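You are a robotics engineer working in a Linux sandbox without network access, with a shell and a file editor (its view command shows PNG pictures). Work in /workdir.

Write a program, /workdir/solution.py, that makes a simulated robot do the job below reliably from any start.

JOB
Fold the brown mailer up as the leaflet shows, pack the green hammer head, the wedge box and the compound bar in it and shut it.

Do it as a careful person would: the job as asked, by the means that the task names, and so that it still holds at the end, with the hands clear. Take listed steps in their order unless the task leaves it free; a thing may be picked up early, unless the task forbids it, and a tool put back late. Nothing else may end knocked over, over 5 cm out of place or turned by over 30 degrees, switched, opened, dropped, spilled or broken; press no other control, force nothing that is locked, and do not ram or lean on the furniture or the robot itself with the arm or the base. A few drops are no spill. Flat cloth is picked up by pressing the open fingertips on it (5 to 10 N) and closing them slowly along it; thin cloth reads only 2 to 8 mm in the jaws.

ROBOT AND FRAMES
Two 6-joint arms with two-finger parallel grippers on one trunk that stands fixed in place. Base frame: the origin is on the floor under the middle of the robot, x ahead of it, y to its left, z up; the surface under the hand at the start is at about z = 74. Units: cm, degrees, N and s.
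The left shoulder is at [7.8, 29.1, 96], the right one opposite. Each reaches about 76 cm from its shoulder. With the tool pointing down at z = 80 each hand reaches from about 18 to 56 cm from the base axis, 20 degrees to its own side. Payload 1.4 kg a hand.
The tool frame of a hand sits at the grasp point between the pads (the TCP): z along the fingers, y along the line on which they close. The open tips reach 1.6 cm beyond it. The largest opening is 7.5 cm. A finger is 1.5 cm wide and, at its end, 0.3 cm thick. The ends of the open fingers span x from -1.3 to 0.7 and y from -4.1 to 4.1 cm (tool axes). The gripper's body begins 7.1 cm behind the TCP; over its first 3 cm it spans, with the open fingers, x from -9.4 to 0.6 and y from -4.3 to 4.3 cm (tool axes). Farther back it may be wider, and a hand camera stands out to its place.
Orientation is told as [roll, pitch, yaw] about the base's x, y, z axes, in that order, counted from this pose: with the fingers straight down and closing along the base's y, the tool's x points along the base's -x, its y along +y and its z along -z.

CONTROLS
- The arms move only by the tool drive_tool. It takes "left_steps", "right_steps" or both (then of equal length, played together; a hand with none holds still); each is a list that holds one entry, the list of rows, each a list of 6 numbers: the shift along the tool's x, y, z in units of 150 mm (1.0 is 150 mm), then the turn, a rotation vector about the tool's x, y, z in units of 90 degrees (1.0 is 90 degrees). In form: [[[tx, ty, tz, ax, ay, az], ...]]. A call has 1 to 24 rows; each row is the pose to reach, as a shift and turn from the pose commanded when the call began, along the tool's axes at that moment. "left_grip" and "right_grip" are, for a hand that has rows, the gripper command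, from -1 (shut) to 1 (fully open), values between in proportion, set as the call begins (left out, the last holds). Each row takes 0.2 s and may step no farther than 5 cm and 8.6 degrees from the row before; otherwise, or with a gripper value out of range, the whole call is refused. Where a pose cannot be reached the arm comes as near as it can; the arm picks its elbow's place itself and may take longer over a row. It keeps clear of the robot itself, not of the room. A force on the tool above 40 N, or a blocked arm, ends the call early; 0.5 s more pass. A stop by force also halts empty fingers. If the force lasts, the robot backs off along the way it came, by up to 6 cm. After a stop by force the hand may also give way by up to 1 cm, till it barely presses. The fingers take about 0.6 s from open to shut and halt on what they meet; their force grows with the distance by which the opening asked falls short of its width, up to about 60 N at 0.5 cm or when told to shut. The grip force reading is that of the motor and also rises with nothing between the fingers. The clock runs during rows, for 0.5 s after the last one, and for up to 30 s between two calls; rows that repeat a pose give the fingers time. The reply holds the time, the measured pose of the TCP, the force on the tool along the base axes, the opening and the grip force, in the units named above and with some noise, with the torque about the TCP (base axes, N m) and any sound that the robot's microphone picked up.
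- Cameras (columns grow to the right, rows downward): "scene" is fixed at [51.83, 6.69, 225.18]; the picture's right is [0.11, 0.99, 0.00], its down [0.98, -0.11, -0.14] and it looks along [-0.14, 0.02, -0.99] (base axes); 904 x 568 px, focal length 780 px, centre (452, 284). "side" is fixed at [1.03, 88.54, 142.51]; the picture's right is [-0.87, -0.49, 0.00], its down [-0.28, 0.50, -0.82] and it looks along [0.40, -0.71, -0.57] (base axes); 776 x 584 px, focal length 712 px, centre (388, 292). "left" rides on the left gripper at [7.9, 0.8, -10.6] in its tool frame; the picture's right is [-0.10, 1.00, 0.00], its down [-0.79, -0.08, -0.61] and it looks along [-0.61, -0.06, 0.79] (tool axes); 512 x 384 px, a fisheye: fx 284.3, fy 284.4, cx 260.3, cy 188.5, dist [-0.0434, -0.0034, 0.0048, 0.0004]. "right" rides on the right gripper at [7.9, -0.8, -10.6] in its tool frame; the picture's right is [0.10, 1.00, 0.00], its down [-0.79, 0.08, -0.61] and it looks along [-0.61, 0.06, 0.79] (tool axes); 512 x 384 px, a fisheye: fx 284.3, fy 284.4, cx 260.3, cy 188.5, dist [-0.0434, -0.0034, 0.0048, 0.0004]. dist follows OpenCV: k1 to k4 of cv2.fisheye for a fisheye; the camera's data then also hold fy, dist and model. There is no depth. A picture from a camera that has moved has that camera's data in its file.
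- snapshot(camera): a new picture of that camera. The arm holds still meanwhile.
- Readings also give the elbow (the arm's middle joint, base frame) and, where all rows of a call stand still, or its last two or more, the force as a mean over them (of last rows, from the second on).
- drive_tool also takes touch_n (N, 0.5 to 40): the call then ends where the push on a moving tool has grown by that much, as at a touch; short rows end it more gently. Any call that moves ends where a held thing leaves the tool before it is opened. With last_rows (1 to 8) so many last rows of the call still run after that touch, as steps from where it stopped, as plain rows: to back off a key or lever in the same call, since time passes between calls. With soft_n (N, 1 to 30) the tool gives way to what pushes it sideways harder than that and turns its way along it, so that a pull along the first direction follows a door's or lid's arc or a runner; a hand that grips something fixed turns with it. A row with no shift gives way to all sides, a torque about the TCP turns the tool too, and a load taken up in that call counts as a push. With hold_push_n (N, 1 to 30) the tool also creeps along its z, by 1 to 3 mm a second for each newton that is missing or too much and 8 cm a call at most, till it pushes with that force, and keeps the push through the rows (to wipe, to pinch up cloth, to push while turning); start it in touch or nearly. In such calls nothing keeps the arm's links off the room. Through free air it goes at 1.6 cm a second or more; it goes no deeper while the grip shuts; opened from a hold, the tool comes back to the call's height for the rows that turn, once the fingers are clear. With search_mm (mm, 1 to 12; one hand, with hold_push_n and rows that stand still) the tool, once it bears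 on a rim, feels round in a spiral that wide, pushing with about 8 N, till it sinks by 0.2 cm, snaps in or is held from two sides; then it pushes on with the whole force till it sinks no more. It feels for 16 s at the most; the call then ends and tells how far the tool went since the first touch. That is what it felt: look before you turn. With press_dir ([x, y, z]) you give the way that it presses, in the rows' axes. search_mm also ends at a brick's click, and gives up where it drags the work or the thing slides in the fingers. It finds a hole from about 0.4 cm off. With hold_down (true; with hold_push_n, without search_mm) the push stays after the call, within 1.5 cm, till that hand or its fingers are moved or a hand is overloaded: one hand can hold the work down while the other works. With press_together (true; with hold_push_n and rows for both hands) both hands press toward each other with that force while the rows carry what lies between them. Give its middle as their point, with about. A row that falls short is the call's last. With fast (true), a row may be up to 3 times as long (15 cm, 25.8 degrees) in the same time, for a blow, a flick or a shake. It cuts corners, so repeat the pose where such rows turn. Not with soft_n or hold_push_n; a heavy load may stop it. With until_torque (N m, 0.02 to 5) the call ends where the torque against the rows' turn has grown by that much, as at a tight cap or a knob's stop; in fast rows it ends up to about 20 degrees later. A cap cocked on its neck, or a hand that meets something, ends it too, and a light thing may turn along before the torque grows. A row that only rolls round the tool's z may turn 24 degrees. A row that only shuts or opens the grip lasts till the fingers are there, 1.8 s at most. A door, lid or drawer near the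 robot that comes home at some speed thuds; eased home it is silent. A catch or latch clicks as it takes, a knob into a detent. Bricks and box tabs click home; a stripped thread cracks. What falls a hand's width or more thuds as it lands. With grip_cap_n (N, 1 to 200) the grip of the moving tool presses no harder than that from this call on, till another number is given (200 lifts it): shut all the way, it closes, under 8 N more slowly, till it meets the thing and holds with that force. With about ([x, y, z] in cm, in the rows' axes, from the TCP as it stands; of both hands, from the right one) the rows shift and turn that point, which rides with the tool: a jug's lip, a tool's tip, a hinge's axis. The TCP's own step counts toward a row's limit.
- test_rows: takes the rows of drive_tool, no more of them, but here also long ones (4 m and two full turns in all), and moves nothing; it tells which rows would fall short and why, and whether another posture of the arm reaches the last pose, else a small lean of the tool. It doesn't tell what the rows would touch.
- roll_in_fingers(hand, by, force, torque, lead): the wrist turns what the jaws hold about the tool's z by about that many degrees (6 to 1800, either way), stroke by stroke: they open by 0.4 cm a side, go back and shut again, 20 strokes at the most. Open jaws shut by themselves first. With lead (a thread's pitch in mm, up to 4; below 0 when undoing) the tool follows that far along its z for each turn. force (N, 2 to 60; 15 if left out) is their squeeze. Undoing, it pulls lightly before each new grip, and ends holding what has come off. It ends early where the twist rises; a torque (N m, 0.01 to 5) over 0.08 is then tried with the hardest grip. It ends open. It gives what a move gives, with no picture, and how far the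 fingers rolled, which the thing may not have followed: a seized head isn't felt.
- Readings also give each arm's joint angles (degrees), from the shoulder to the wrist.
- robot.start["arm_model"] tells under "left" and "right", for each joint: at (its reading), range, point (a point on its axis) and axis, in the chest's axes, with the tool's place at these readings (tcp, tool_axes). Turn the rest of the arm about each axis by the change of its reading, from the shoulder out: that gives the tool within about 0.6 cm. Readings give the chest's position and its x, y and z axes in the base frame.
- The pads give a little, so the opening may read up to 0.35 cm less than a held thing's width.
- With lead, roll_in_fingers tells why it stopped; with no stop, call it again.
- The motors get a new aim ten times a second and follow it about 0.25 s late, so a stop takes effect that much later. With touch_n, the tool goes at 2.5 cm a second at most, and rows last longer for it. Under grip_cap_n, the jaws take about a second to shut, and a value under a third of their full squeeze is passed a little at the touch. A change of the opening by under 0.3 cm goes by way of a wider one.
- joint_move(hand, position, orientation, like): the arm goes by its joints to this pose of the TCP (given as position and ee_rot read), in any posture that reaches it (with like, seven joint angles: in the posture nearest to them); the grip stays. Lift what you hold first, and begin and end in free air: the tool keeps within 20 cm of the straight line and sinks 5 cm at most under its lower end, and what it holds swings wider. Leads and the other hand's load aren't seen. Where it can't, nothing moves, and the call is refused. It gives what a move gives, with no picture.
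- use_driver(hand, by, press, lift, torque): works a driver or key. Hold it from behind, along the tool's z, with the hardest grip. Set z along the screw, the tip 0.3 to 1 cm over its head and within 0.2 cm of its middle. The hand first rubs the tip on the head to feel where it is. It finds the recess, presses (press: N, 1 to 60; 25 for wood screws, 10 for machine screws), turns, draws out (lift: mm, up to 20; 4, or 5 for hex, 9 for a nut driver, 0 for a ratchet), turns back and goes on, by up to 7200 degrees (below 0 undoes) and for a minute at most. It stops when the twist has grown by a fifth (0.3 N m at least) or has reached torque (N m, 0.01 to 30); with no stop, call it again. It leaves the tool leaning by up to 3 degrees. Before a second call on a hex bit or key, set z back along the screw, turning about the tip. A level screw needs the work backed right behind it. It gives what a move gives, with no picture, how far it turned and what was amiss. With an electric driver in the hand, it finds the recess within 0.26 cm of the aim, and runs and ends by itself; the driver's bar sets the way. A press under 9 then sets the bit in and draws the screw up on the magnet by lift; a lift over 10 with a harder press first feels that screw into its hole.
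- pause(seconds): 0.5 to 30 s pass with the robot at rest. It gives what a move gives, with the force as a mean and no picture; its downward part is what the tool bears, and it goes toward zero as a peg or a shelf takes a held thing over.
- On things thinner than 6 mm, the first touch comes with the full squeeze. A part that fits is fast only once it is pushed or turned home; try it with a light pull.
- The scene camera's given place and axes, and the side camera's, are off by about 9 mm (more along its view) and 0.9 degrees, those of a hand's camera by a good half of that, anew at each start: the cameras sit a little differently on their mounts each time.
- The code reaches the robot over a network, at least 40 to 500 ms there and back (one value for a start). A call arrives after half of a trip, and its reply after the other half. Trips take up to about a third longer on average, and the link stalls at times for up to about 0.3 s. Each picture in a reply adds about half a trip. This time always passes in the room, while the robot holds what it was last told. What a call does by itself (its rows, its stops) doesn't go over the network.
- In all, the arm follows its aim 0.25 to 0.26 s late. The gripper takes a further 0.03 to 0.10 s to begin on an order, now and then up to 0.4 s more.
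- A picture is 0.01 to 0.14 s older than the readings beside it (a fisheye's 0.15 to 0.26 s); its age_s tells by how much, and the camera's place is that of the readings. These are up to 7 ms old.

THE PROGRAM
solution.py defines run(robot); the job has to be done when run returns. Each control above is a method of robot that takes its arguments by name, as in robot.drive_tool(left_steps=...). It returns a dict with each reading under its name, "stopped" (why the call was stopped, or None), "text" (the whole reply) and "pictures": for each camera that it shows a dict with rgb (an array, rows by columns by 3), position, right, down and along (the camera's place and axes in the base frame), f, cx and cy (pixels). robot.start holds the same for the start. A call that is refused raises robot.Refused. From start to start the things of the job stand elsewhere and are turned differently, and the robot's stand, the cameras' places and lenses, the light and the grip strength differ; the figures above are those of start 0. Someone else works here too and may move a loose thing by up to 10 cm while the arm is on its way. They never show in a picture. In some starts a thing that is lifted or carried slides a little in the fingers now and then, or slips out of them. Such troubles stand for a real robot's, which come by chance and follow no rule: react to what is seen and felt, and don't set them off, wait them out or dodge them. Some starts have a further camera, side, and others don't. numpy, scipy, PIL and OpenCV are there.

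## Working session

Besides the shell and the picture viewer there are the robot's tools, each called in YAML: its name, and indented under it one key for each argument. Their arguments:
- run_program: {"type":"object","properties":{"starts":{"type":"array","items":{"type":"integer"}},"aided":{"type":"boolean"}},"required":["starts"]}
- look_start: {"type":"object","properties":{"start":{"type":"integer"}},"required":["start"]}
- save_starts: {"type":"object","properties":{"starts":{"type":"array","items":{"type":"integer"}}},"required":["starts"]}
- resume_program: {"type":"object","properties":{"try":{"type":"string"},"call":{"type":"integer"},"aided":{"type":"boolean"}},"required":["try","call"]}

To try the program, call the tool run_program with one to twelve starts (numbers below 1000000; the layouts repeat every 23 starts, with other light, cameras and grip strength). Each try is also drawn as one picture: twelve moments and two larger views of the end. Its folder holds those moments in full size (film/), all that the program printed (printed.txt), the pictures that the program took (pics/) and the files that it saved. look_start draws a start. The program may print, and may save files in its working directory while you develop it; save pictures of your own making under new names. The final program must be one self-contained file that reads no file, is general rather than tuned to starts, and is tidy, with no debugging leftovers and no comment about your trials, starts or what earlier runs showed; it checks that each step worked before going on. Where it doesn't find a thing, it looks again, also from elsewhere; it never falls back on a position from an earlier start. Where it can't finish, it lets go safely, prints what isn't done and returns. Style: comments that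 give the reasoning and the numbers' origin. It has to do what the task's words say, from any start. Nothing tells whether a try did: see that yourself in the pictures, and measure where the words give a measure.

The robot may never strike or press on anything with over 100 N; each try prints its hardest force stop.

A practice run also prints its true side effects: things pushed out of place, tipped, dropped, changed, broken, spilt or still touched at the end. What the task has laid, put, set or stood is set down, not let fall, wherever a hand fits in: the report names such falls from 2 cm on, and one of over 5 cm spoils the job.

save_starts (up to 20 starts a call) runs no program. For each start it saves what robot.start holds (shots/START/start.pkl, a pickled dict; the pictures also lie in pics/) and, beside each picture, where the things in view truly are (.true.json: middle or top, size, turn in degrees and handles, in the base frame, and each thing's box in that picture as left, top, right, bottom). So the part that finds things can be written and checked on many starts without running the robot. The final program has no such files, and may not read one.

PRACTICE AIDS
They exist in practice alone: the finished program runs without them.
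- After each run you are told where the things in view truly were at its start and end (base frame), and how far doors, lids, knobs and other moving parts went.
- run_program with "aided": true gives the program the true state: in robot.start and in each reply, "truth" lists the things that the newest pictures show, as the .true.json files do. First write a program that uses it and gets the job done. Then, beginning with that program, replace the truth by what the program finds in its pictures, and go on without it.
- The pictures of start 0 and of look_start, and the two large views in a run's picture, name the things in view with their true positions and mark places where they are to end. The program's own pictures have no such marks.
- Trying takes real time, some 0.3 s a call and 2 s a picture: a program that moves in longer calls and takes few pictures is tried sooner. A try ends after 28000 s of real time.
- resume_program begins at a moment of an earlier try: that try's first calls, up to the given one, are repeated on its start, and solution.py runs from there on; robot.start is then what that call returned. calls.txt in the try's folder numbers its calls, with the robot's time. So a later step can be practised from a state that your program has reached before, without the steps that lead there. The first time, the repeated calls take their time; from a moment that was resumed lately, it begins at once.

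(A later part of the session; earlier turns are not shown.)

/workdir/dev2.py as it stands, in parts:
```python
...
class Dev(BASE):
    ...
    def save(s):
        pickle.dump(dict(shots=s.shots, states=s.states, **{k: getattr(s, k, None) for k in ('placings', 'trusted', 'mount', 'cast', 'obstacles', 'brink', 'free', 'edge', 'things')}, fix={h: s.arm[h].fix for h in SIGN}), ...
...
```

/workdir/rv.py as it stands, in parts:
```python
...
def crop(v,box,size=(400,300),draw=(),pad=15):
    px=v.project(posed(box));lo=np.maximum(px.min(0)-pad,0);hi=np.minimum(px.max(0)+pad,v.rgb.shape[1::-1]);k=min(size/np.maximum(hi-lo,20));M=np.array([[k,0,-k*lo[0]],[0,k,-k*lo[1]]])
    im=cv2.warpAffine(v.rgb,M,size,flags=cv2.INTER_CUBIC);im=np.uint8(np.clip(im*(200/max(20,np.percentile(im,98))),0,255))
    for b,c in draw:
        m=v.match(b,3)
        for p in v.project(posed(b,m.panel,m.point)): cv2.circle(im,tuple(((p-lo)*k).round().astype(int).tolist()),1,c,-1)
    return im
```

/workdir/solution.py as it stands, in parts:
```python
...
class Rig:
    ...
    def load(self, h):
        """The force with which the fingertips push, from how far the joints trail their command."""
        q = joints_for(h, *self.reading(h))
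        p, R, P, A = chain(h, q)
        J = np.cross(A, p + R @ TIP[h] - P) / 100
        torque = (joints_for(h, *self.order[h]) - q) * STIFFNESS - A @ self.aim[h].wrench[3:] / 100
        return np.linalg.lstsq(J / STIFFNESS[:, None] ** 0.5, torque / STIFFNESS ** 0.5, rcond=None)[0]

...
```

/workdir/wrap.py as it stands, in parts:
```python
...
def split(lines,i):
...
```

```bash
cd /workdir && cmp solution.py final2.py && echo same && wc -l solution.py && ls -d runs/090* && ls runs/090_start11011 && ls runs/090_start11011/pics | tr '\n' ' ' && cat runs/090_start11011/printed.txt | tail -30
```

```text
same
2071 solution.py
runs/090_start11011
runs/090_start12012
runs/090_start13013
runs/090_start14014
runs/090_start15015
runs/090_start16016
runs/090_start17017
runs/090_start18018
runs/090_start19019
runs/090_start20020
runs/090_start21021
runs/090_start22022
calls.txt
film
film.png
pics
printed.txt
solution.py
000_left.json 000_left.png 000_right.json 000_right.png 000_scene.json 000_scene.png 000_side.json 000_side.png 003_scene.json 003_scene.png 004_side.json 004_side.png 005_left.json 005_left.png 006_right.json 006_right.png 008_left.json 008_left.png 010_left.json 010_left.png 012_left.json 012_left.png 015_left.json 015_left.png 017_left.json 017_left.png 019_left.json 019_left.png 021_left.json 021_left.png 024_left.json 024_left.png 026_left.json 026_left.png 028_left.json 028_left.png 030_left.json 030_left.png 034_right.json 034_right.png 036_right.json 036_right.png 038_right.json 038_right.png 041_right.json 041_right.png 043_right.json 043_right.png 045_right.json 045_right.png 047_right.json 047_right.png 050_right.json 050_right.png 052_right.json 052_right.png 054_right.json 054_right.png 056_right.json 056_right.png 059_scene.json 059_scene.png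 060_side.json 060_side.png 061_scene.json 061_scene.png 062_side.json 062_side.png 063_left.json 063_left.png 064_right.json 064_right.png 066_left.json 066_left.png 068_left.json 068_left.png 070_left.json 070_left.png 073_left.json 073_left.png 075_left.json 075_left.png 077_left.json 077_left.png 079_left.json 079_left.png 082_left.json 082_left.png 084_left.json 084_left.png 086_left.json 086_left.png 088_left.json 088_left.png 092_right.json 092_right.png 094_right.json 094_right.png 096_right.json 096_right.png 099_right.json 099_right.png 101_right.json 101_right.png 103_right.json 103_right.png 105_right.json 105_right.png 108_right.json 108_right.png 110_right.json 110_right.png 112_right.json 112_right.png 114_right.json 114_right.png 117_scene.json 117_scene.png 118_side.json 118_side.png 122_right.json 122_right.png 133_scene.json 133_scene.png 134_side.json 134_side.png 135_left.json 135_left.png 136_right.json 136_right.png 139_right.json 139_right.png 150_scene.json 150_scene.png 151_side.json 151_side.png 152_left.json 152_left.png 153_right.json 153_right.png 162_scene.json 162_scene.png 163_side.json 163_side.png 164_left.json 164_left.png 165_right.json 165_right.png 174_scene.json 174_scene.png 175_side.json 175_side.png 176_left.json 176_left.png 177_right.json 177_right.png 186_scene.json 186_scene.png 187_side.json 187_side.png 188_left.json 188_left.png 189_right.json 189_right.png 190_scene.json 190_scene.png 191_side.json 191_side.png 192_left.json 192_left.png 193_right.json 193_right.png 194_scene.json 194_scene.png 195_side.json 195_side.png 196_left.json 196_left.png 197_right.json 197_right.png 199_left.json 199_left.png 201_left.json 201_left.png 203_left.json 203_left.png 205_left.json 205_left.png 209_right.json 209_right.png 211_right.json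 211_right.png 213_right.json 213_right.png 215_right.json 215_right.png 218_right.json 218_right.png 220_scene.json 220_scene.png 221_side.json 221_side.png 237_scene.json 237_scene.png 238_side.json 238_side.png 239_left.json 239_left.png 240_right.json 240_right.png 259_scene.json 259_scene.png 260_side.json 260_side.png 261_left.json 261_left.png 262_right.json 262_right.png 276_scene.json 276_scene.png 277_side.json 277_side.png 278_left.json 278_left.png 279_right.json 279_right.png 286_scene.json 286_scene.png 287_side.json 287_side.png 288_right.json 288_right.png 296_scene.json 296_scene.png 297_side.json 297_side.png 298_left.json 298_left.png 309_scene.json 309_scene.png 310_side.json 310_side.png 311_left.json 311_left.png 312_right.json 312_right.png 337_scene.json 337_scene.png 338_side.json 338_side.png 339_left.json 339_left.png 340_right.json 340_right.png 350_scene.json 350_scene.png 351_side.json 351_side.png 352_left.json 352_left.png 353_right.json 353_right.png 360_scene.json 360_scene.png 361_side.json 361_side.png 362_left.json 362_left.png 393_scene.json 393_scene.png 394_side.json 394_side.png 395_left.json 395_left.png 399_scene.json 399_scene.png 400_side.json 400_side.png 401_left.json 401_left.png 402_right.json 402_right.png 409_scene.json 409_scene.png 410_side.json 410_side.png 411_right.json 411_right.png 442_scene.json 442_scene.png 443_side.json 443_side.png 444_right.json 444_right.png 447_scene.json 447_scene.png 448_side.json 448_side.png 449_right.json 449_right.png 467_scene.json 467_scene.png 468_side.json 468_side.png 469_left.json 469_left.png 488_scene.json 488_scene.png 489_side.json 489_side.png 490_left.json 490_left.png 515_scene.json 515_scene.png 516_side.json 516_side.png 517_right.json 517_right.png 523_scene.json 523_scene.png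 524_side.json 524_side.png 525_right.json 525_right.png 529_scene.json 529_scene.png 530_side.json 530_side.png 531_left.json 531_left.png 532_right.json 532_right.png 541_scene.json 541_scene.png 542_side.json 542_side.png 543_left.json 543_left.png 573_scene.json 573_scene.png 574_side.json 574_side.png 575_left.json 575_left.png 579_scene.json 579_scene.png 580_side.json 580_side.png 581_left.json 581_left.png 582_right.json 582_right.png 585_left.json 585_left.png 595_left.json 595_left.png 598_scene.json 598_scene.png 599_side.json 599_side.png 600_left.json 600_left.png 601_right.json 601_right.png 604_right.json 604_right.png 614_right.json 614_right.png 617_scene.json 617_scene.png 618_side.json 618_side.png 619_left.json 619_left.png 620_right.json 620_right.png 623_right.json 623_right.png 633_right.json 633_right.png 636_scene.json 636_scene.png 637_side.json 637_side.png 638_left.json 638_left.png 639_right.json 639_right.png 646_scene.json 646_scene.png 647_side.json 647_side.png 648_left.json 648_left.png 659_scene.json 659_scene.png 660_side.json 660_side.png 661_left.json 661_left.png 672_scene.json 672_scene.png 673_side.json 673_side.png 674_left.json 674_left.png 678_scene.json 678_scene.png 679_side.json 679_side.png 680_left.json 680_left.png 681_right.json 681_right.png 688_scene.json 688_scene.png 689_side.json 689_side.png 690_right.json 690_right.png 698_scene.json 698_scene.png 699_side.json 699_side.png 700_right.json 700_right.png 711_scene.json 711_scene.png 712_side.json 712_side.png 713_right.json 713_right.png 715_scene.json 715_scene.png 716_side.json 716_side.png 717_right.json 717_right.png 728_scene.json 728_scene.png 729_side.json 729_side.png 730_left.json 730_left.png 731_right.json 731_right.png 757_scene.json 757_scene.png 758_side.json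 758_side.png 759_left.json 759_left.png 760_right.json 760_right.png The mailer is folded, packed and shut.
```

```bash
cd /workdir && sed -n 625,650p runs/090_start11011/calls.txt | cut -c1-200; grep -n "^def " solution.py | sed -n 1,200p | tr '\n' ';' | cut -c1-6000; tail -80 solution.py
```

```text
625 660.8 s snapshot
626 662.6 s joint_move
627 664.5 s drive_tool
628 665.3 s drive_tool
629 666.1 s drive_tool
630 667.4 s drive_tool
631 668.2 s drive_tool
632 669.0 s drive_tool
633 670.3 s drive_tool
634 672.1 s drive_tool
635 673.2 s joint_move
636 673.3 s snapshot
637 673.5 s snapshot
638 673.6 s snapshot
639 675.3 s drive_tool
640 677.3 s drive_tool
641 678.6 s joint_move
642 678.7 s snapshot
643 678.8 s snapshot
644 679.0 s snapshot
645 679.1 s snapshot
646 680.8 s joint_move
647 682.0 s drive_tool
648 683.2 s drive_tool
649 684.6 s drive_tool
650 685.3 s drive_tool
48:def vec(*parts):;52:def unit(v):;56:def sin(degrees):;60:def cos(degrees):;64:def wrap(degrees):;68:def heading(v):;72:def spin(rotation):;77:def turn(axis, degrees):;81:def rotvec(R):;85:def midway(a, b, t):;90:def from_rpy(rpy):;94:def to_rpy(R):;98:def stages(first, last, step):;103:def blend(x, table):;109:def grip(side=0, front=0, camera=-90, swing=0):;116:def mirrored(hand, axes, yaw=-90):;121:def chain(hand, q):;138:def joints_for(hand, p, R):;160:def margin(hand, p, R):;170:def beads(first, last, radius):;193:def carried(balls, p, R):;197:def hand_balls(p, R, width):;202:def arm_balls(hand, q, width):;212:def gap(balls, others):;217:def trunk_gap(balls):;239:def posture(hand, tip, R, width):;243:def leeway(hand, tip, R):;249:def sag(hand, q):;268:def require(condition, otherwise):;444:def cut_blank():;477:def stake_edges():;488:def draw_blank():;505:def panel_at(u, v):;509:def frames(box):;520:def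 posed(box, panel=EDGE_PANEL, points=EDGE_POINT):;525:def first_hit(R, t, eye, rays):;641:def sample(image, pixels):;645:def grid(xs, ys, height=0):;649:def search(vote, xs, ys, shape, radius, rim, yaws):;665:def search_blank(views, yaws):;672:def search_thing(views, thing, xs, ys, free):;695:def blotches(patches, box):;709:def fit_panels(patches, box, expected, loose, unsure):;736:def fit_edges(views, box, doubt, reaches=(6, 4, 3)):;990:def green_paint(warm, green, bright):;994:def yellow_print(warm, green, bright):;1001:def white_wrapper(warm, green, bright):;1021:def bearing(h, spot):;1025:def clasp(grasp, up=0, back=0, step=2.5, width=5):;1033:def poke(h, spot):;1283:def locked(side, rim=82, liner=98):;2061:def run(robot):;
        for tries in range(5):
            if done(tries):
                return
            try:
                action(*arguments)
            except Trouble as trouble:
                print(f"Trouble with the step '{goal}': {trouble}.")
                self.retreat()
                for name in THINGS.keys() & arguments:
                    self.seek(name)
            if "front" in self.fast:
                self.find_blank()
            else:
                self.see()
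        require(done(5), "five tries did not do it")

    def bend(self, least, panels, action, *arguments):
        """Work creases until they rest above `least` degrees; each further try settles for a degree less."""
        self.achieve("fold the " + " and the ".join(panels),
                     lambda tries: min(self.box[name] for name in panels) > least - tries, action, *arguments)

    def prepare(self):
        """Calibrate, clear the work place and lay the blank there with its front wall toward the robot."""
        self.calibrate(LEANS)
        self.survey()
        for name in THINGS:
            self.achieve(f"clear the {name} away", lambda tries: self.aside(*self.things[name]), self.set_aside, name)
        self.achieve("slide the mailer to where both hands reach it", lambda tries: self.lies_at(self.front_station()),
                     self.lay_out, tuple(self.front_station()))
        # A second round of views ties the calibration to the place where the folding is done.
        self.calibrate(LEANS[1::2])

    def erect(self):
        """The leaflet's first steps. The limits lie some 10 to 20 degrees under where a good fold comes to rest."""
        self.bend(30, ["front"], self.raise_front)
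        self.bend(62, ["front"], self.crease_front)
        self.bend(18, ["back"], self.raise_back)
        self.bend(65, ["back"], self.crease_back)
        for h in SIGN:
            self.bend(62, [h + " back ear", h + " front ear"], self.fold_ears, h)
        self.achieve("lock the first side", lambda tries: len(self.loose_sides()) < 2, self.lock_side)
        self.achieve("lock the second side", lambda tries: not self.loose_sides(), self.lock_side)
        self.let_go()
        self.see()

    def close(self):
        """The leaflet's last steps: wings, flap and lid. A wing under 87 degrees would land on the rim."""
        if self.box["lid"] < 22:
            for h in SIGN:
                self.bend(88.5, [h + " wing"], self.fold_wing, h)
            self.bend(29, ["flap"], self.bend_flap, "right")
        if self.pincher:
            self.let_go()
            self.see()
        self.goal = "shut the lid"
        self.shut()

    def is_shut(self):
        """Whether the lid lies level to 4 degrees with the hands off it; only a flap that is tucked in holds it so."""
        return self.box["back"] + self.box["lid"] > 176 and self.box["flap"] > 75

    def job(self):
        self.prepare()
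        self.erect()
        for name in THINGS:
            self.achieve(f"pack the {name}", lambda tries: self.packed(name), self.pack, name)
        self.achieve("shut the lid", lambda tries: self.is_shut(), self.close)


def run(robot):
    folder = Folder(robot)
    try:
        folder.job()
    except Exception as trouble:
        # Whatever went wrong, the hands are to end empty and clear.
        print(f"Not done: the step '{folder.goal}' and all that follows it ({trouble}).")
        with suppress(Trouble):
            folder.retreat()
    else:
        print("The mailer is folded, packed and shut.")
```

View /workdir/runs/090_start12012/film.png

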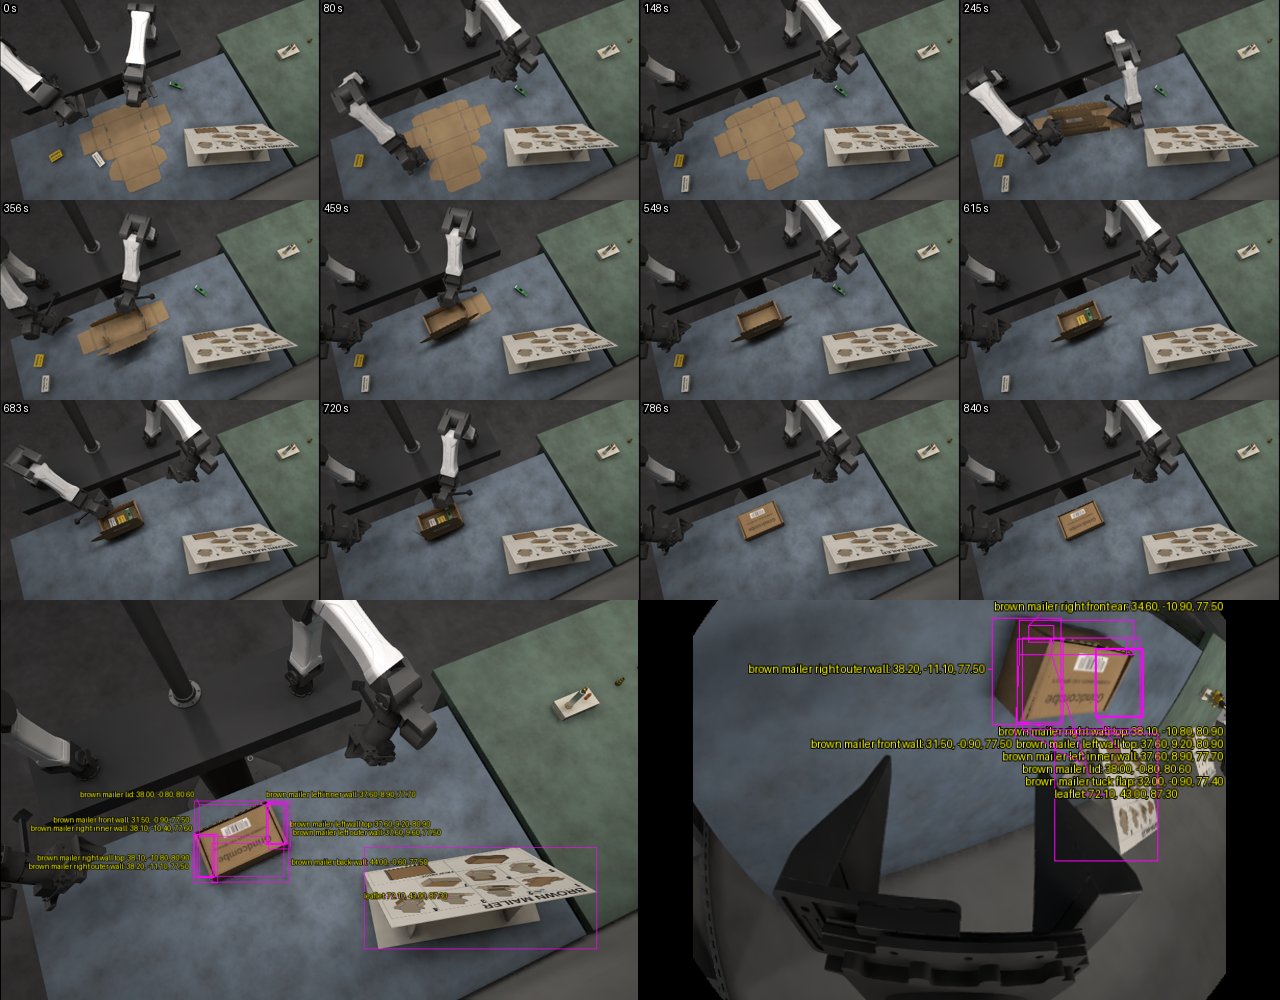

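```bash
cd /workdir && cat > /tmp/chk.py <<'E'
import glob, json, re, numpy as np
from PIL import Image, ImageDraw
runs = sorted(glob.glob('runs/090_start*'))
W=300; H=250
out = Image.new('RGB', (W*6, H*4))
for i, r in enumerate(runs):
    pics = sorted(glob.glob(r+'/pics/*.png'), key=lambda p:int(p.split('/')[-1].split('_')[0]))
    L = [(int(p.split('/')[-1].split('_')[0]), p.split('_')[-1][:-4], p) for p in pics]
    # last pair of lone hand pictures ~10 calls apart = last pick and place
    last = None
    for a, b in zip(L, L[1:]):
        if a[1] in ('left','right') and b[1]==a[1] and b[0]-a[0] >= 7:
            last = b[0]
    sc = [x for x in L if x[1]=='scene']
    packed = next(x for x in sc if x[0] > last)
    for j, x in enumerate((packed, sc[-1])):
        c = json.load(open(x[2][:-4]+'.json'))
        d = np.array([38,0,78.])-np.array(c['position'])
        u = c['cx']+c['f']*d@np.array(c['right'])/(d@np.array(c['along']))
        v = c['cy']+c['f']*d@np.array(c['down'])/(d@np.array(c['along']))
        s = c['f']/(d@np.array(c['along']))
        im = Image.open(x[2]).convert('RGB').crop((int(u-21*s), int(v-17.5*s), int(u+21*s), int(v+17.5*s))).resize((W,H), Image.LANCZOS)
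        a = np.asarray(im)/255.; im = Image.fromarray((np.clip(a/np.percentile(a,99.7),0,1)**0.75*255).astype('uint8'))
        ImageDraw.Draw(im).text((3,3), f"{r[14:]} #{x[0]}", fill='yellow')
        out.paste(im, (((i%3)*2+j)*W, (i//3)*H))
out.save('v/chk.png')
E
python3 /tmp/chk.py; for r in runs/090_start*; do echo "== $r"; cat $r/printed.txt; echo; cmp $r/solution.py solution.py; done; grep -nE "open\(|pickle|truth|\.save|imwrite|imread|start [0-9]|DEBUG|TODO" solution.py
```

```text
== runs/090_start11011
The mailer is folded, packed and shut.

== runs/090_start12012
Trouble with the step 'pack the green hammer head': stopped in row 8 (left hand): the held thing left the tool; the commanded pose is now the measured one.
Trouble with the step 'pack the wedge box': stopped in row 8 (right hand): the held thing left the tool; the commanded pose is now the measured one.
The mailer is folded, packed and shut.

== runs/090_start13013
The mailer is folded, packed and shut.

== runs/090_start14014
The mailer is folded, packed and shut.

== runs/090_start15015
Trouble with the step 'pack the wedge box': the fingers closed to 0.0 cm on the wedge box.
The mailer is folded, packed and shut.

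== runs/090_start16016
The mailer is folded, packed and shut.

== runs/090_start17017
The mailer is folded, packed and shut.

== runs/090_start18018
Trouble with the step 'pack the compound bar': stopped in row 14 (right hand): the held thing left the tool; the commanded pose is now the measured one.
The mailer is folded, packed and shut.

== runs/090_start19019
Trouble with the step 'pack the compound bar': stopped in row 13 (right hand): the held thing left the tool; the commanded pose is now the measured one.
The mailer is folded, packed and shut.

== runs/090_start20020
The mailer is folded, packed and shut.

== runs/090_start21021
The mailer is folded, packed and shut.

== runs/090_start22022
The mailer is folded, packed and shut.
```

View /workdir/v/chk.png

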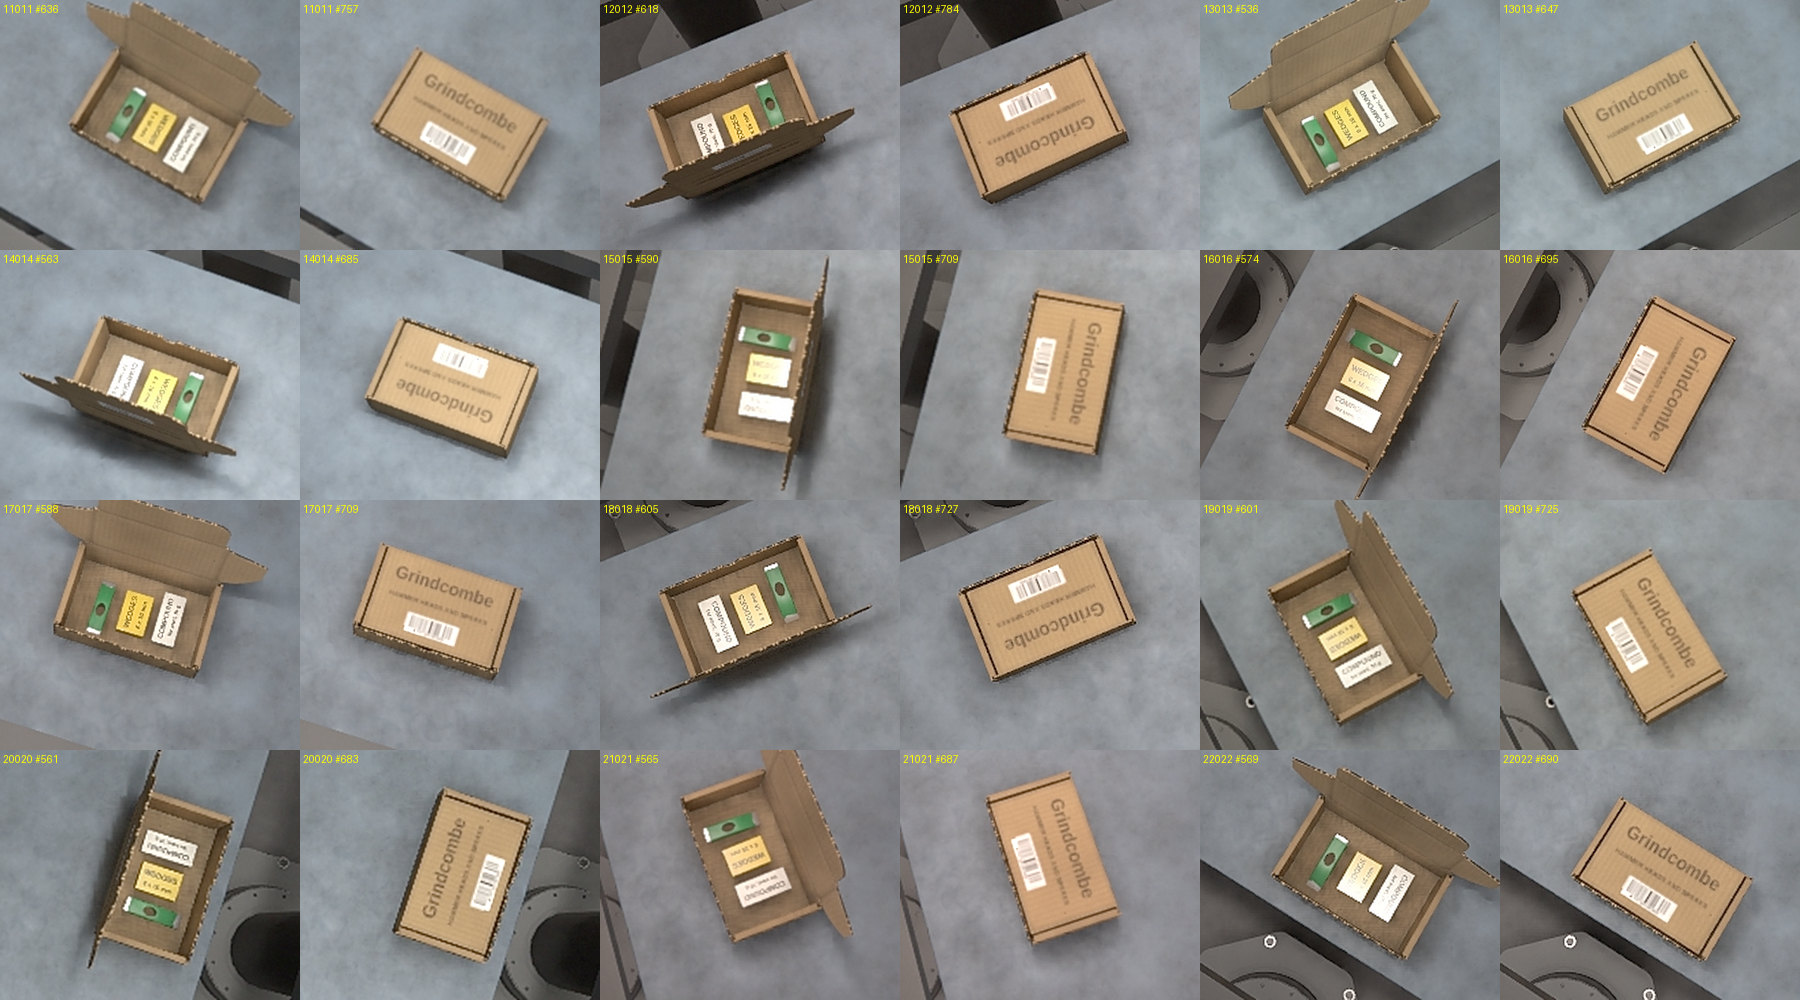

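run_program:
  starts: [23023,24024,25025,26026,27027,28028,29029,30030,31031,32032,33033]

```text
start 23023: the program ran to its end; ended at 735 s after 676 calls; force stops 0; side effects: none; picture: runs/091_start23023/film.png
truly, at the start (base frame, cm): brown mailer middle [31.3, 12.7, 74.1], turned -129.0 degrees; green hammer head middle [29.9, 43.0, 75.1], turned 113.0 degrees; brown mailer inside top [31.7, 12.5, 74.3], turned -129.0 degrees; wedge box middle [34.5, -12.6, 74.9], turned -58.0 degrees; compound bar middle [36.4, -35.3, 74.9], turned -57.0 degrees; brown mailer right back ear middle [30.6, -3.1, 74.1], turned to 0.0 degrees (shut 90.0, open 0.0); brown mailer left outer wall middle [39.9, 23.4, 74.1], turned to 0.0 degrees (shut 90.0, open 0.0); brown mailer left front ear middle [32.1, 28.5, 74.1], turned to -0.0 degrees (shut 90.0, open 0.0); brown mailer right wall top middle [20.4, -0.8, 74.1], turned to 0.0 degrees (shut 90.0, open 0.0); brown mailer front wall middle [24.0, 18.7, 74.1], turned to 0.0 degrees (shut 90.0, open 0.0); brown mailer right outer wall middle [22.7, 2.0, 74.1], turned to 0.0 degrees (shut 90.0, open 0.0); brown mailer right inner wall middle [18.1, -3.6, 74.1], turned to 0.0 degrees (shut 90.0, open 0.0); brown mailer left wall top middle [42.3, 26.2, 74.1], turned to 0.0 degrees (shut 90.0, open 0.0); brown mailer right lid wing middle [38.7, -8.3, 74.1], turned to 0.0 degrees (shut 90.0, open 0.0); brown mailer left back ear middle [46.6, 16.7, 74.1], turned to 0.0 degrees (shut 90.0, open 0.0); brown mailer left inner wall middle [44.5, 29.1, 74.1], turned to 0.0 degrees (shut 90.0, open 0.0)
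truly, at the end (base frame, cm): brown mailer middle [38.7, -0.8, 74.1], turned -89.0 degrees; brown mailer right wall top middle [38.8, -10.8, 80.9], turned to 81.5 degrees (shut 90.0, open 0.0); brown mailer left wall top middle [38.6, 9.2, 80.9], turned to 80.9 degrees (shut 90.0, open 0.0); brown mailer right front ear middle [35.2, -10.9, 77.5], turned to 89.5 degrees (shut 90.0, open 0.0); brown mailer right outer wall middle [38.8, -11.2, 77.5], turned to 89.6 degrees (shut 90.0, open 0.0); brown mailer right inner wall middle [38.8, -10.4, 77.7], turned to 97.8 degrees (shut 90.0, open 0.0); brown mailer left front ear middle [35.0, 9.2, 77.5], turned to 89.5 degrees (shut 90.0, open 0.0); brown mailer left outer wall middle [38.6, 9.5, 77.5], turned to 89.7 degrees (shut 90.0, open 0.0); brown mailer left inner wall middle [38.6, 8.8, 77.7], turned to 98.4 degrees (shut 90.0, open 0.0); brown mailer lid middle [38.8, -0.8, 80.6], turned to 91.1 degrees (shut 90.0, open 0.0); brown mailer front wall middle [32.4, -0.9, 77.5], turned to 86.5 degrees (shut 90.0, open 0.0); brown mailer tuck flap middle [32.8, -0.9, 77.4], turned to 88.5 degrees (shut 90.0, open 0.0); leaflet middle [62.8, 48.8, 87.3], turned -74.0 degrees; brown mailer back wall middle [44.8, -0.7, 77.5], turned to 91.1 degrees (shut 90.0, open 0.0)
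truly, parts that move: brown mailer right back ear turns from 90 (shut) to 0 (open) degrees: 0 at the start, -7.7 to 142.5 on the way, 89.6 at the end; brown mailer left outer wall turns from 90 (shut) to 0 (open) degrees: 0 at the start, -0.1 to 90.4 on the way, 89.7 at the end; brown mailer left front ear turns from 90 (shut) to 0 (open) degrees: -0 at the start, -3.6 to 149.9 on the way, 89.5 at the end; brown mailer right wall top turns from 90 (shut) to 0 (open) degrees: 0 at the start, -0.1 to 99.1 on the way, 81.5 at the end; brown mailer front wall turns from 90 (shut) to 0 (open) degrees: 0 at the start, 0 to 139.1 on the way, 86.5 at the end; brown mailer right outer wall turns from 90 (shut) to 0 (open) degrees: 0 at the start, 0 to 90.4 on the way, 89.6 at the end; brown mailer right inner wall turns from 90 (shut) to 0 (open) degrees: 0 at the start, 0 to 102.5 on the way, 97.8 at the end; brown mailer left wall top turns from 90 (shut) to 0 (open) degrees: 0 at the start, -0.1 to 97.2 on the way, 80.9 at the end
The mailer is folded, packed and shut.

start 24024: the program ran to its end; ended at 819 s after 694 calls; force stops 0; side effects: none; picture: runs/091_start24024/film.png
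truly, at the start (base frame, cm): brown mailer middle [36.8, 13.2, 74.1], turned 79.0 degrees; green hammer head middle [41.1, 40.8, 75.1], turned -73.0 degrees; brown mailer inside top [36.4, 13.3, 74.3], turned 79.0 degrees; wedge box middle [52.0, -25.3, 74.9], turned 179.0 degrees; compound bar middle [39.1, -31.3, 74.9], turned 20.0 degrees; brown mailer right back ear middle [30.0, 27.5, 74.1], turned to 0.0 degrees (shut 90.0, open 0.0); brown mailer back wall middle [27.4, 15.0, 74.1], turned to -0.0 degrees (shut 90.0, open 0.0); brown mailer right outer wall middle [39.4, 26.7, 74.1], turned to 0.0 degrees (shut 90.0, open 0.0); brown mailer right wall top middle [40.1, 30.3, 74.1], turned to 0.0 degrees (shut 90.0, open 0.0); brown mailer right lid wing middle [20.4, 28.3, 74.1], turned to 0.0 degrees (shut 90.0, open 0.0); brown mailer lid middle [18.3, 16.8, 74.1], turned to -0.0 degrees (shut 90.0, open 0.0); brown mailer right inner wall middle [40.8, 33.8, 74.1], turned to 0.0 degrees (shut 90.0, open 0.0); brown mailer right front ear middle [48.4, 23.9, 74.1], turned to -0.0 degrees (shut 90.0, open 0.0); brown mailer front wall middle [46.1, 11.4, 74.1], turned to 0.0 degrees (shut 90.0, open 0.0); brown mailer left inner wall middle [32.7, -7.4, 74.1], turned to 0.0 degrees (shut 90.0, open 0.0); brown mailer left wall top middle [33.4, -3.9, 74.1], turned to 0.0 degrees (shut 90.0, open 0.0)
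truly, at the end (base frame, cm): brown mailer middle [37.5, -0.5, 74.1], turned -90.0 degrees; brown mailer right wall top middle [37.4, -10.6, 80.9], turned to 81.6 degrees (shut 90.0, open 0.0); brown mailer left wall top middle [37.5, 9.5, 80.9], turned to 81.5 degrees (shut 90.0, open 0.0); brown mailer right front ear middle [33.8, -10.5, 77.5], turned to 89.5 degrees (shut 90.0, open 0.0); brown mailer right outer wall middle [37.4, -10.9, 77.5], turned to 89.6 degrees (shut 90.0, open 0.0); brown mailer right inner wall middle [37.4, -10.2, 77.7], turned to 97.8 degrees (shut 90.0, open 0.0); brown mailer left front ear middle [33.9, 9.5, 77.5], turned to 89.5 degrees (shut 90.0, open 0.0); brown mailer right lid wing middle [37.5, -9.6, 78.1], turned to 93.3 degrees (shut 90.0, open 0.0); brown mailer left outer wall middle [37.5, 9.8, 77.5], turned to 89.6 degrees (shut 90.0, open 0.0); brown mailer left inner wall middle [37.5, 9.1, 77.7], turned to 97.8 degrees (shut 90.0, open 0.0); brown mailer lid middle [37.5, -0.5, 80.6], turned to 91.1 degrees (shut 90.0, open 0.0); brown mailer front wall middle [31.1, -0.5, 77.5], turned to 86.2 degrees (shut 90.0, open 0.0); brown mailer tuck flap middle [31.6, -0.5, 77.4], turned to 88.5 degrees (shut 90.0, open 0.0); brown mailer back wall middle [43.5, -0.6, 77.5], turned to 91.1 degrees (shut 90.0, open 0.0)
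truly, parts that move: brown mailer right back ear turns from 90 (shut) to 0 (open) degrees: 0 at the start, -10.4 to 141 on the way, 89.6 at the end; brown mailer back wall turns from 90 (shut) to 0 (open) degrees: -0 at the start, -0.1 to 141.8 on the way, 91.1 at the end; brown mailer right outer wall turns from 90 (shut) to 0 (open) degrees: 0 at the start, 0 to 90.4 on the way, 89.6 at the end; brown mailer right wall top turns from 90 (shut) to 0 (open) degrees: 0 at the start, -0.3 to 99.2 on the way, 81.6 at the end; brown mailer right lid wing turns from 90 (shut) to 0 (open) degrees: 0 at the start, 0 to 167.5 on the way, 93.3 at the end; brown mailer lid turns from 90 (shut) to 0 (open) degrees: -0 at the start, -2.6 to 91.1 on the way, 91.1 at the end; brown mailer right inner wall turns from 90 (shut) to 0 (open) degrees: 0 at the start, 0 to 105.1 on the way, 97.8 at the end; brown mailer right front ear turns from 90 (shut) to 0 (open) degrees: -0 at the start, -3.7 to 150.2 on the way, 89.5 at the end
The mailer is folded, packed and shut.

start 25025: the program ran to its end; ended at 952 s after 697 calls; force stops 0; side effects: none; picture: runs/091_start25025/film.png
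truly, at the start (base frame, cm): brown mailer middle [46.7, -17.4, 74.1], turned -21.0 degrees; green hammer head middle [33.3, 12.6, 75.1], turned -33.0 degrees; brown mailer inside top [46.9, -17.0, 74.3], turned -21.0 degrees; wedge box middle [31.7, -34.7, 74.9], turned 81.0 degrees; compound bar middle [39.8, -48.7, 74.9], turned -13.0 degrees; brown mailer left inner wall middle [27.1, -10.0, 74.1], turned to 0.0 degrees (shut 90.0, open 0.0); brown mailer left back ear middle [38.1, -4.1, 74.1], turned to 0.0 degrees (shut 90.0, open 0.0); brown mailer left wall top middle [30.4, -11.2, 74.1], turned to 0.0 degrees (shut 90.0, open 0.0); brown mailer left outer wall middle [33.9, -12.5, 74.1], turned to 0.0 degrees (shut 90.0, open 0.0); brown mailer left front ear middle [31.5, -21.6, 74.1], turned to -0.0 degrees (shut 90.0, open 0.0); brown mailer left lid wing middle [42.4, 4.5, 74.1], turned to 0.0 degrees (shut 90.0, open 0.0); brown mailer front wall middle [43.4, -26.2, 74.1], turned to 0.0 degrees (shut 90.0, open 0.0); brown mailer back wall middle [50.1, -8.4, 74.1], turned to -0.0 degrees (shut 90.0, open 0.0); brown mailer lid middle [53.4, 0.3, 74.1], turned to -0.0 degrees (shut 90.0, open 0.0); brown mailer tuck flap middle [56.5, 8.7, 74.1], turned to -0.0 degrees (shut 90.0, open 0.0); brown mailer right front ear middle [55.4, -30.6, 74.1], turned to -0.0 degrees (shut 90.0, open 0.0)
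truly, at the end (base frame, cm): brown mailer right wall top middle [36.9, -10.9, 80.9], turned to 82.3 degrees (shut 90.0, open 0.0); brown mailer left wall top middle [37.0, 9.2, 80.9], turned to 82.3 degrees (shut 90.0, open 0.0); brown mailer right front ear middle [33.3, -10.9, 77.5], turned to 89.5 degrees (shut 90.0, open 0.0); brown mailer right outer wall middle [36.9, -11.2, 77.5], turned to 89.6 degrees (shut 90.0, open 0.0); brown mailer right inner wall middle [36.9, -10.5, 77.6], turned to 97.0 degrees (shut 90.0, open 0.0); brown mailer left front ear middle [33.4, 9.2, 77.5], turned to 89.5 degrees (shut 90.0, open 0.0); brown mailer left outer wall middle [37.0, 9.5, 77.5], turned to 89.6 degrees (shut 90.0, open 0.0); brown mailer left inner wall middle [37.0, 8.8, 77.6], turned to 97.1 degrees (shut 90.0, open 0.0); brown mailer lid middle [37.0, -0.9, 80.6], turned to 91.1 degrees (shut 90.0, open 0.0); brown mailer front wall middle [30.6, -0.8, 77.5], turned to 86.3 degrees (shut 90.0, open 0.0); brown mailer tuck flap middle [31.0, -0.8, 77.4], turned to 88.5 degrees (shut 90.0, open 0.0); brown mailer back wall middle [43.0, -0.9, 77.5], turned to 91.1 degrees (shut 90.0, open 0.0)
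truly, parts that move: brown mailer left inner wall turns from 90 (shut) to 0 (open) degrees: 0 at the start, 0 to 99.3 on the way, 97.1 at the end; brown mailer left back ear turns from 90 (shut) to 0 (open) degrees: 0 at the start, -10.8 to 142 on the way, 89.6 at the end; brown mailer left wall top turns from 90 (shut) to 0 (open) degrees: 0 at the start, -0.1 to 97.6 on the way, 82.3 at the end; brown mailer left outer wall turns from 90 (shut) to 0 (open) degrees: 0 at the start, -0.1 to 90.4 on the way, 89.6 at the end; brown mailer left front ear turns from 90 (shut) to 0 (open) degrees: -0 at the start, -3.9 to 153.5 on the way, 89.5 at the end; brown mailer left lid wing turns from 90 (shut) to 0 (open) degrees: 0 at the start, 0 to 172 on the way, 92.1 at the end; brown mailer front wall turns from 90 (shut) to 0 (open) degrees: 0 at the start, 0 to 139.4 on the way, 86.3 at the end; brown mailer back wall turns from 90 (shut) to 0 (open) degrees: -0 at the start, -0.1 to 141.8 on the way, 91.1 at the end
The mailer is folded, packed and shut.

start 26026: the program ran to its end; ended at 712 s after 665 calls; force stops 0; side effects: none; picture: runs/091_start26026/film.png
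truly, at the start (base frame, cm): brown mailer middle [38.8, -6.9, 74.1], turned -86.0 degrees; green hammer head middle [44.2, 27.2, 75.1], turned -168.0 degrees; brown mailer inside top [39.2, -6.9, 74.3], turned -86.0 degrees; wedge box middle [50.4, -40.8, 74.9], turned 160.0 degrees; compound bar middle [60.4, -31.4, 74.9], turned -178.0 degrees; brown mailer left front ear middle [28.6, 5.2, 74.1], turned to -0.0 degrees (shut 90.0, open 0.0); brown mailer front wall middle [29.3, -7.5, 74.1], turned to 0.0 degrees (shut 90.0, open 0.0); brown mailer left outer wall middle [37.9, 6.7, 74.1], turned to 0.0 degrees (shut 90.0, open 0.0); brown mailer left wall top middle [37.7, 10.4, 74.1], turned to 0.0 degrees (shut 90.0, open 0.0); brown mailer left inner wall middle [37.5, 14.0, 74.1], turned to 0.0 degrees (shut 90.0, open 0.0); brown mailer left back ear middle [47.3, 6.4, 74.1], turned to 0.0 degrees (shut 90.0, open 0.0); brown mailer right front ear middle [30.2, -20.3, 74.1], turned to -0.0 degrees (shut 90.0, open 0.0); brown mailer back wall middle [48.3, -6.4, 74.1], turned to -0.0 degrees (shut 90.0, open 0.0); brown mailer right outer wall middle [39.6, -20.6, 74.1], turned to 0.0 degrees (shut 90.0, open 0.0); brown mailer right wall top middle [39.9, -24.3, 74.1], turned to 0.0 degrees (shut 90.0, open 0.0); brown mailer left lid wing middle [56.9, 5.9, 74.1], turned to 0.0 degrees (shut 90.0, open 0.0)
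truly, at the end (base frame, cm): brown mailer middle [36.8, -0.5, 74.1], turned -92.0 degrees; brown mailer right wall top middle [36.5, -10.5, 80.9], turned to 81.7 degrees (shut 90.0, open 0.0); brown mailer left wall top middle [37.1, 9.5, 80.9], turned to 81.3 degrees (shut 90.0, open 0.0); brown mailer right outer wall middle [36.5, -10.8, 77.5], turned to 89.6 degrees (shut 90.0, open 0.0); brown mailer right front ear middle [32.9, -10.4, 77.5], turned to 89.5 degrees (shut 90.0, open 0.0); brown mailer left front ear middle [33.5, 9.6, 77.5], turned to 89.5 degrees (shut 90.0, open 0.0); brown mailer left outer wall middle [37.1, 9.8, 77.5], turned to 89.6 degrees (shut 90.0, open 0.0); brown mailer right inner wall middle [36.6, -10.1, 77.6], turned to 97.6 degrees (shut 90.0, open 0.0); brown mailer left inner wall middle [37.1, 9.1, 77.7], turned to 98.0 degrees (shut 90.0, open 0.0); brown mailer lid middle [36.8, -0.5, 80.6], turned to 91.1 degrees (shut 90.0, open 0.0); brown mailer front wall middle [30.5, -0.3, 77.5], turned to 86.2 degrees (shut 90.0, open 0.0); brown mailer tuck flap middle [30.9, -0.3, 77.4], turned to 88.5 degrees (shut 90.0, open 0.0); brown mailer back wall middle [42.9, -0.7, 77.5], turned to 91.1 degrees (shut 90.0, open 0.0)
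truly, parts that move: brown mailer left front ear turns from 90 (shut) to 0 (open) degrees: -0 at the start, -4.8 to 153 on the way, 89.5 at the end; brown mailer front wall turns from 90 (shut) to 0 (open) degrees: 0 at the start, 0 to 139.8 on the way, 86.2 at the end; brown mailer left outer wall turns from 90 (shut) to 0 (open) degrees: 0 at the start, -0.1 to 90.4 on the way, 89.6 at the end; brown mailer left wall top turns from 90 (shut) to 0 (open) degrees: 0 at the start, -0.2 to 97.2 on the way, 81.3 at the end; brown mailer left inner wall turns from 90 (shut) to 0 (open) degrees: 0 at the start, 0 to 100.4 on the way, 98 at the end; brown mailer left back ear turns from 90 (shut) to 0 (open) degrees: 0 at the start, -11.9 to 142.4 on the way, 89.6 at the end; brown mailer right front ear turns from 90 (shut) to 0 (open) degrees: -0 at the start, -4.8 to 149.5 on the way, 89.5 at the end; brown mailer back wall turns from 90 (shut) to 0 (open) degrees: -0 at the start, -0.2 to 142.7 on the way, 91.1 at the end
The mailer is folded, packed and shut.

start 27027: the program ran to its end; ended at 20 s after 18 calls; force stops 0; side effects: none; picture: runs/091_start27027/film.png
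truly, at the start (base frame, cm): brown mailer middle [44.7, 27.4, 74.1], turned 124.0 degrees; green hammer head middle [39.2, 56.4, 75.1], turned 12.0 degrees; brown mailer inside top [44.3, 27.2, 74.3], turned 124.0 degrees; wedge box middle [36.9, -20.6, 74.9], turned -179.0 degrees; compound bar middle [56.5, -10.0, 74.9], turned 89.0 degrees; brown mailer right back ear middle [29.8, 32.8, 74.1], turned to 0.0 degrees (shut 90.0, open 0.0); brown mailer right lid wing middle [22.4, 26.6, 74.1], turned to 0.0 degrees (shut 90.0, open 0.0); brown mailer back wall middle [36.7, 22.1, 74.1], turned to -0.0 degrees (shut 90.0, open 0.0); brown mailer right outer wall middle [37.0, 38.8, 74.1], turned to 0.0 degrees (shut 90.0, open 0.0); brown mailer left lid wing middle [35.5, 7.1, 74.1], turned to 0.0 degrees (shut 90.0, open 0.0); brown mailer right wall top middle [35.0, 41.8, 74.1], turned to 0.0 degrees (shut 90.0, open 0.0); brown mailer lid middle [29.0, 16.9, 74.1], turned to -0.0 degrees (shut 90.0, open 0.0); brown mailer right inner wall middle [33.0, 44.8, 74.1], turned to 0.0 degrees (shut 90.0, open 0.0); brown mailer tuck flap middle [21.5, 11.9, 74.1], turned to -0.0 degrees (shut 90.0, open 0.0); brown mailer right front ear middle [45.3, 43.2, 74.1], turned to -0.0 degrees (shut 90.0, open 0.0); brown mailer left back ear middle [44.0, 11.6, 74.1], turned to 0.0 degrees (shut 90.0, open 0.0)
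truly, at the end (base frame, cm): brown mailer middle [44.7, 27.4, 74.1], turned 124.0 degrees; green hammer head middle [39.2, 56.4, 75.1], turned 12.0 degrees; brown mailer inside top [44.3, 27.2, 74.3], turned 124.0 degrees; wedge box middle [36.9, -20.6, 74.9], turned -179.0 degrees; compound bar middle [56.5, -10.0, 74.9], turned 89.0 degrees; brown mailer right back ear middle [29.8, 32.8, 74.1], turned to 0.0 degrees (shut 90.0, open 0.0); brown mailer right outer wall middle [37.0, 38.8, 74.1], turned to 0.0 degrees (shut 90.0, open 0.0); brown mailer back wall middle [36.7, 22.1, 74.1], turned to -0.0 degrees (shut 90.0, open 0.0); brown mailer right wall top middle [35.0, 41.8, 74.1], turned to 0.0 degrees (shut 90.0, open 0.0); brown mailer right lid wing middle [22.4, 26.6, 74.1], turned to 0.0 degrees (shut 90.0, open 0.0); brown mailer right inner wall middle [33.0, 44.8, 74.1], turned to 0.0 degrees (shut 90.0, open 0.0); brown mailer lid middle [29.0, 16.9, 74.1], turned to -0.0 degrees (shut 90.0, open 0.0); brown mailer right front ear middle [45.3, 43.2, 74.1], turned to -0.0 degrees (shut 90.0, open 0.0); brown mailer front wall middle [52.5, 32.7, 74.1], turned to 0.0 degrees (shut 90.0, open 0.0); brown mailer left back ear middle [44.0, 11.6, 74.1], turned to 0.0 degrees (shut 90.0, open 0.0); brown mailer tuck flap middle [21.5, 11.9, 74.1], turned to -0.0 degrees (shut 90.0, open 0.0)
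truly, parts that move: brown mailer right back ear turns from 90 (shut) to 0 (open) degrees: 0 at the start, 0 to 0 on the way, 0 at the end; brown mailer right lid wing turns from 90 (shut) to 0 (open) degrees: 0 at the start, 0 to 0 on the way, 0 at the end; brown mailer back wall turns from 90 (shut) to 0 (open) degrees: -0 at the start, -0 to -0 on the way, -0 at the end; brown mailer right outer wall turns from 90 (shut) to 0 (open) degrees: 0 at the start, 0 to 0 on the way, 0 at the end; brown mailer left lid wing turns from 90 (shut) to 0 (open) degrees: 0 at the start, 0 to 0 on the way, 0 at the end; brown mailer right wall top turns from 90 (shut) to 0 (open) degrees: 0 at the start, 0 to 0 on the way, 0 at the end; brown mailer lid turns from 90 (shut) to 0 (open) degrees: -0 at the start, -0 to -0 on the way, -0 at the end; brown mailer right inner wall turns from 90 (shut) to 0 (open) degrees: 0 at the start, 0 to 0 on the way, 0 at the end
Not done: the step 'find the mailer and the three things' and all that follows it (the flat mailer is nowhere to be seen).

start 28028: the program ran to its end; ended at 702 s after 667 calls; force stops 0; side effects: none; picture: runs/091_start28028/film.png
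truly, at the start (base frame, cm): brown mailer middle [32.9, 4.4, 74.1], turned -115.0 degrees; green hammer head middle [46.6, 39.5, 75.1], turned 157.0 degrees; brown mailer inside top [33.2, 4.2, 74.3], turned -115.0 degrees; wedge box middle [31.4, -31.2, 74.9], turned -168.0 degrees; compound bar middle [42.0, -30.1, 74.9], turned 36.0 degrees; brown mailer right wall top middle [25.5, -11.4, 74.1], turned to 0.0 degrees (shut 90.0, open 0.0); brown mailer right back ear middle [36.0, -11.1, 74.1], turned to 0.0 degrees (shut 90.0, open 0.0); brown mailer right outer wall middle [27.1, -8.0, 74.1], turned to 0.0 degrees (shut 90.0, open 0.0); brown mailer right inner wall middle [24.0, -14.6, 74.1], turned to 0.0 degrees (shut 90.0, open 0.0); brown mailer right lid wing middle [45.1, -14.2, 74.1], turned to 0.0 degrees (shut 90.0, open 0.0); brown mailer right front ear middle [19.0, -3.2, 74.1], turned to -0.0 degrees (shut 90.0, open 0.0); brown mailer back wall middle [41.5, 0.4, 74.1], turned to -0.0 degrees (shut 90.0, open 0.0); brown mailer front wall middle [24.3, 8.4, 74.1], turned to 0.0 degrees (shut 90.0, open 0.0); brown mailer left front ear middle [29.8, 19.9, 74.1], turned to -0.0 degrees (shut 90.0, open 0.0); brown mailer lid middle [50.0, -3.5, 74.1], turned to -0.0 degrees (shut 90.0, open 0.0); brown mailer left outer wall middle [38.7, 16.8, 74.1], turned to 0.0 degrees (shut 90.0, open 0.0)
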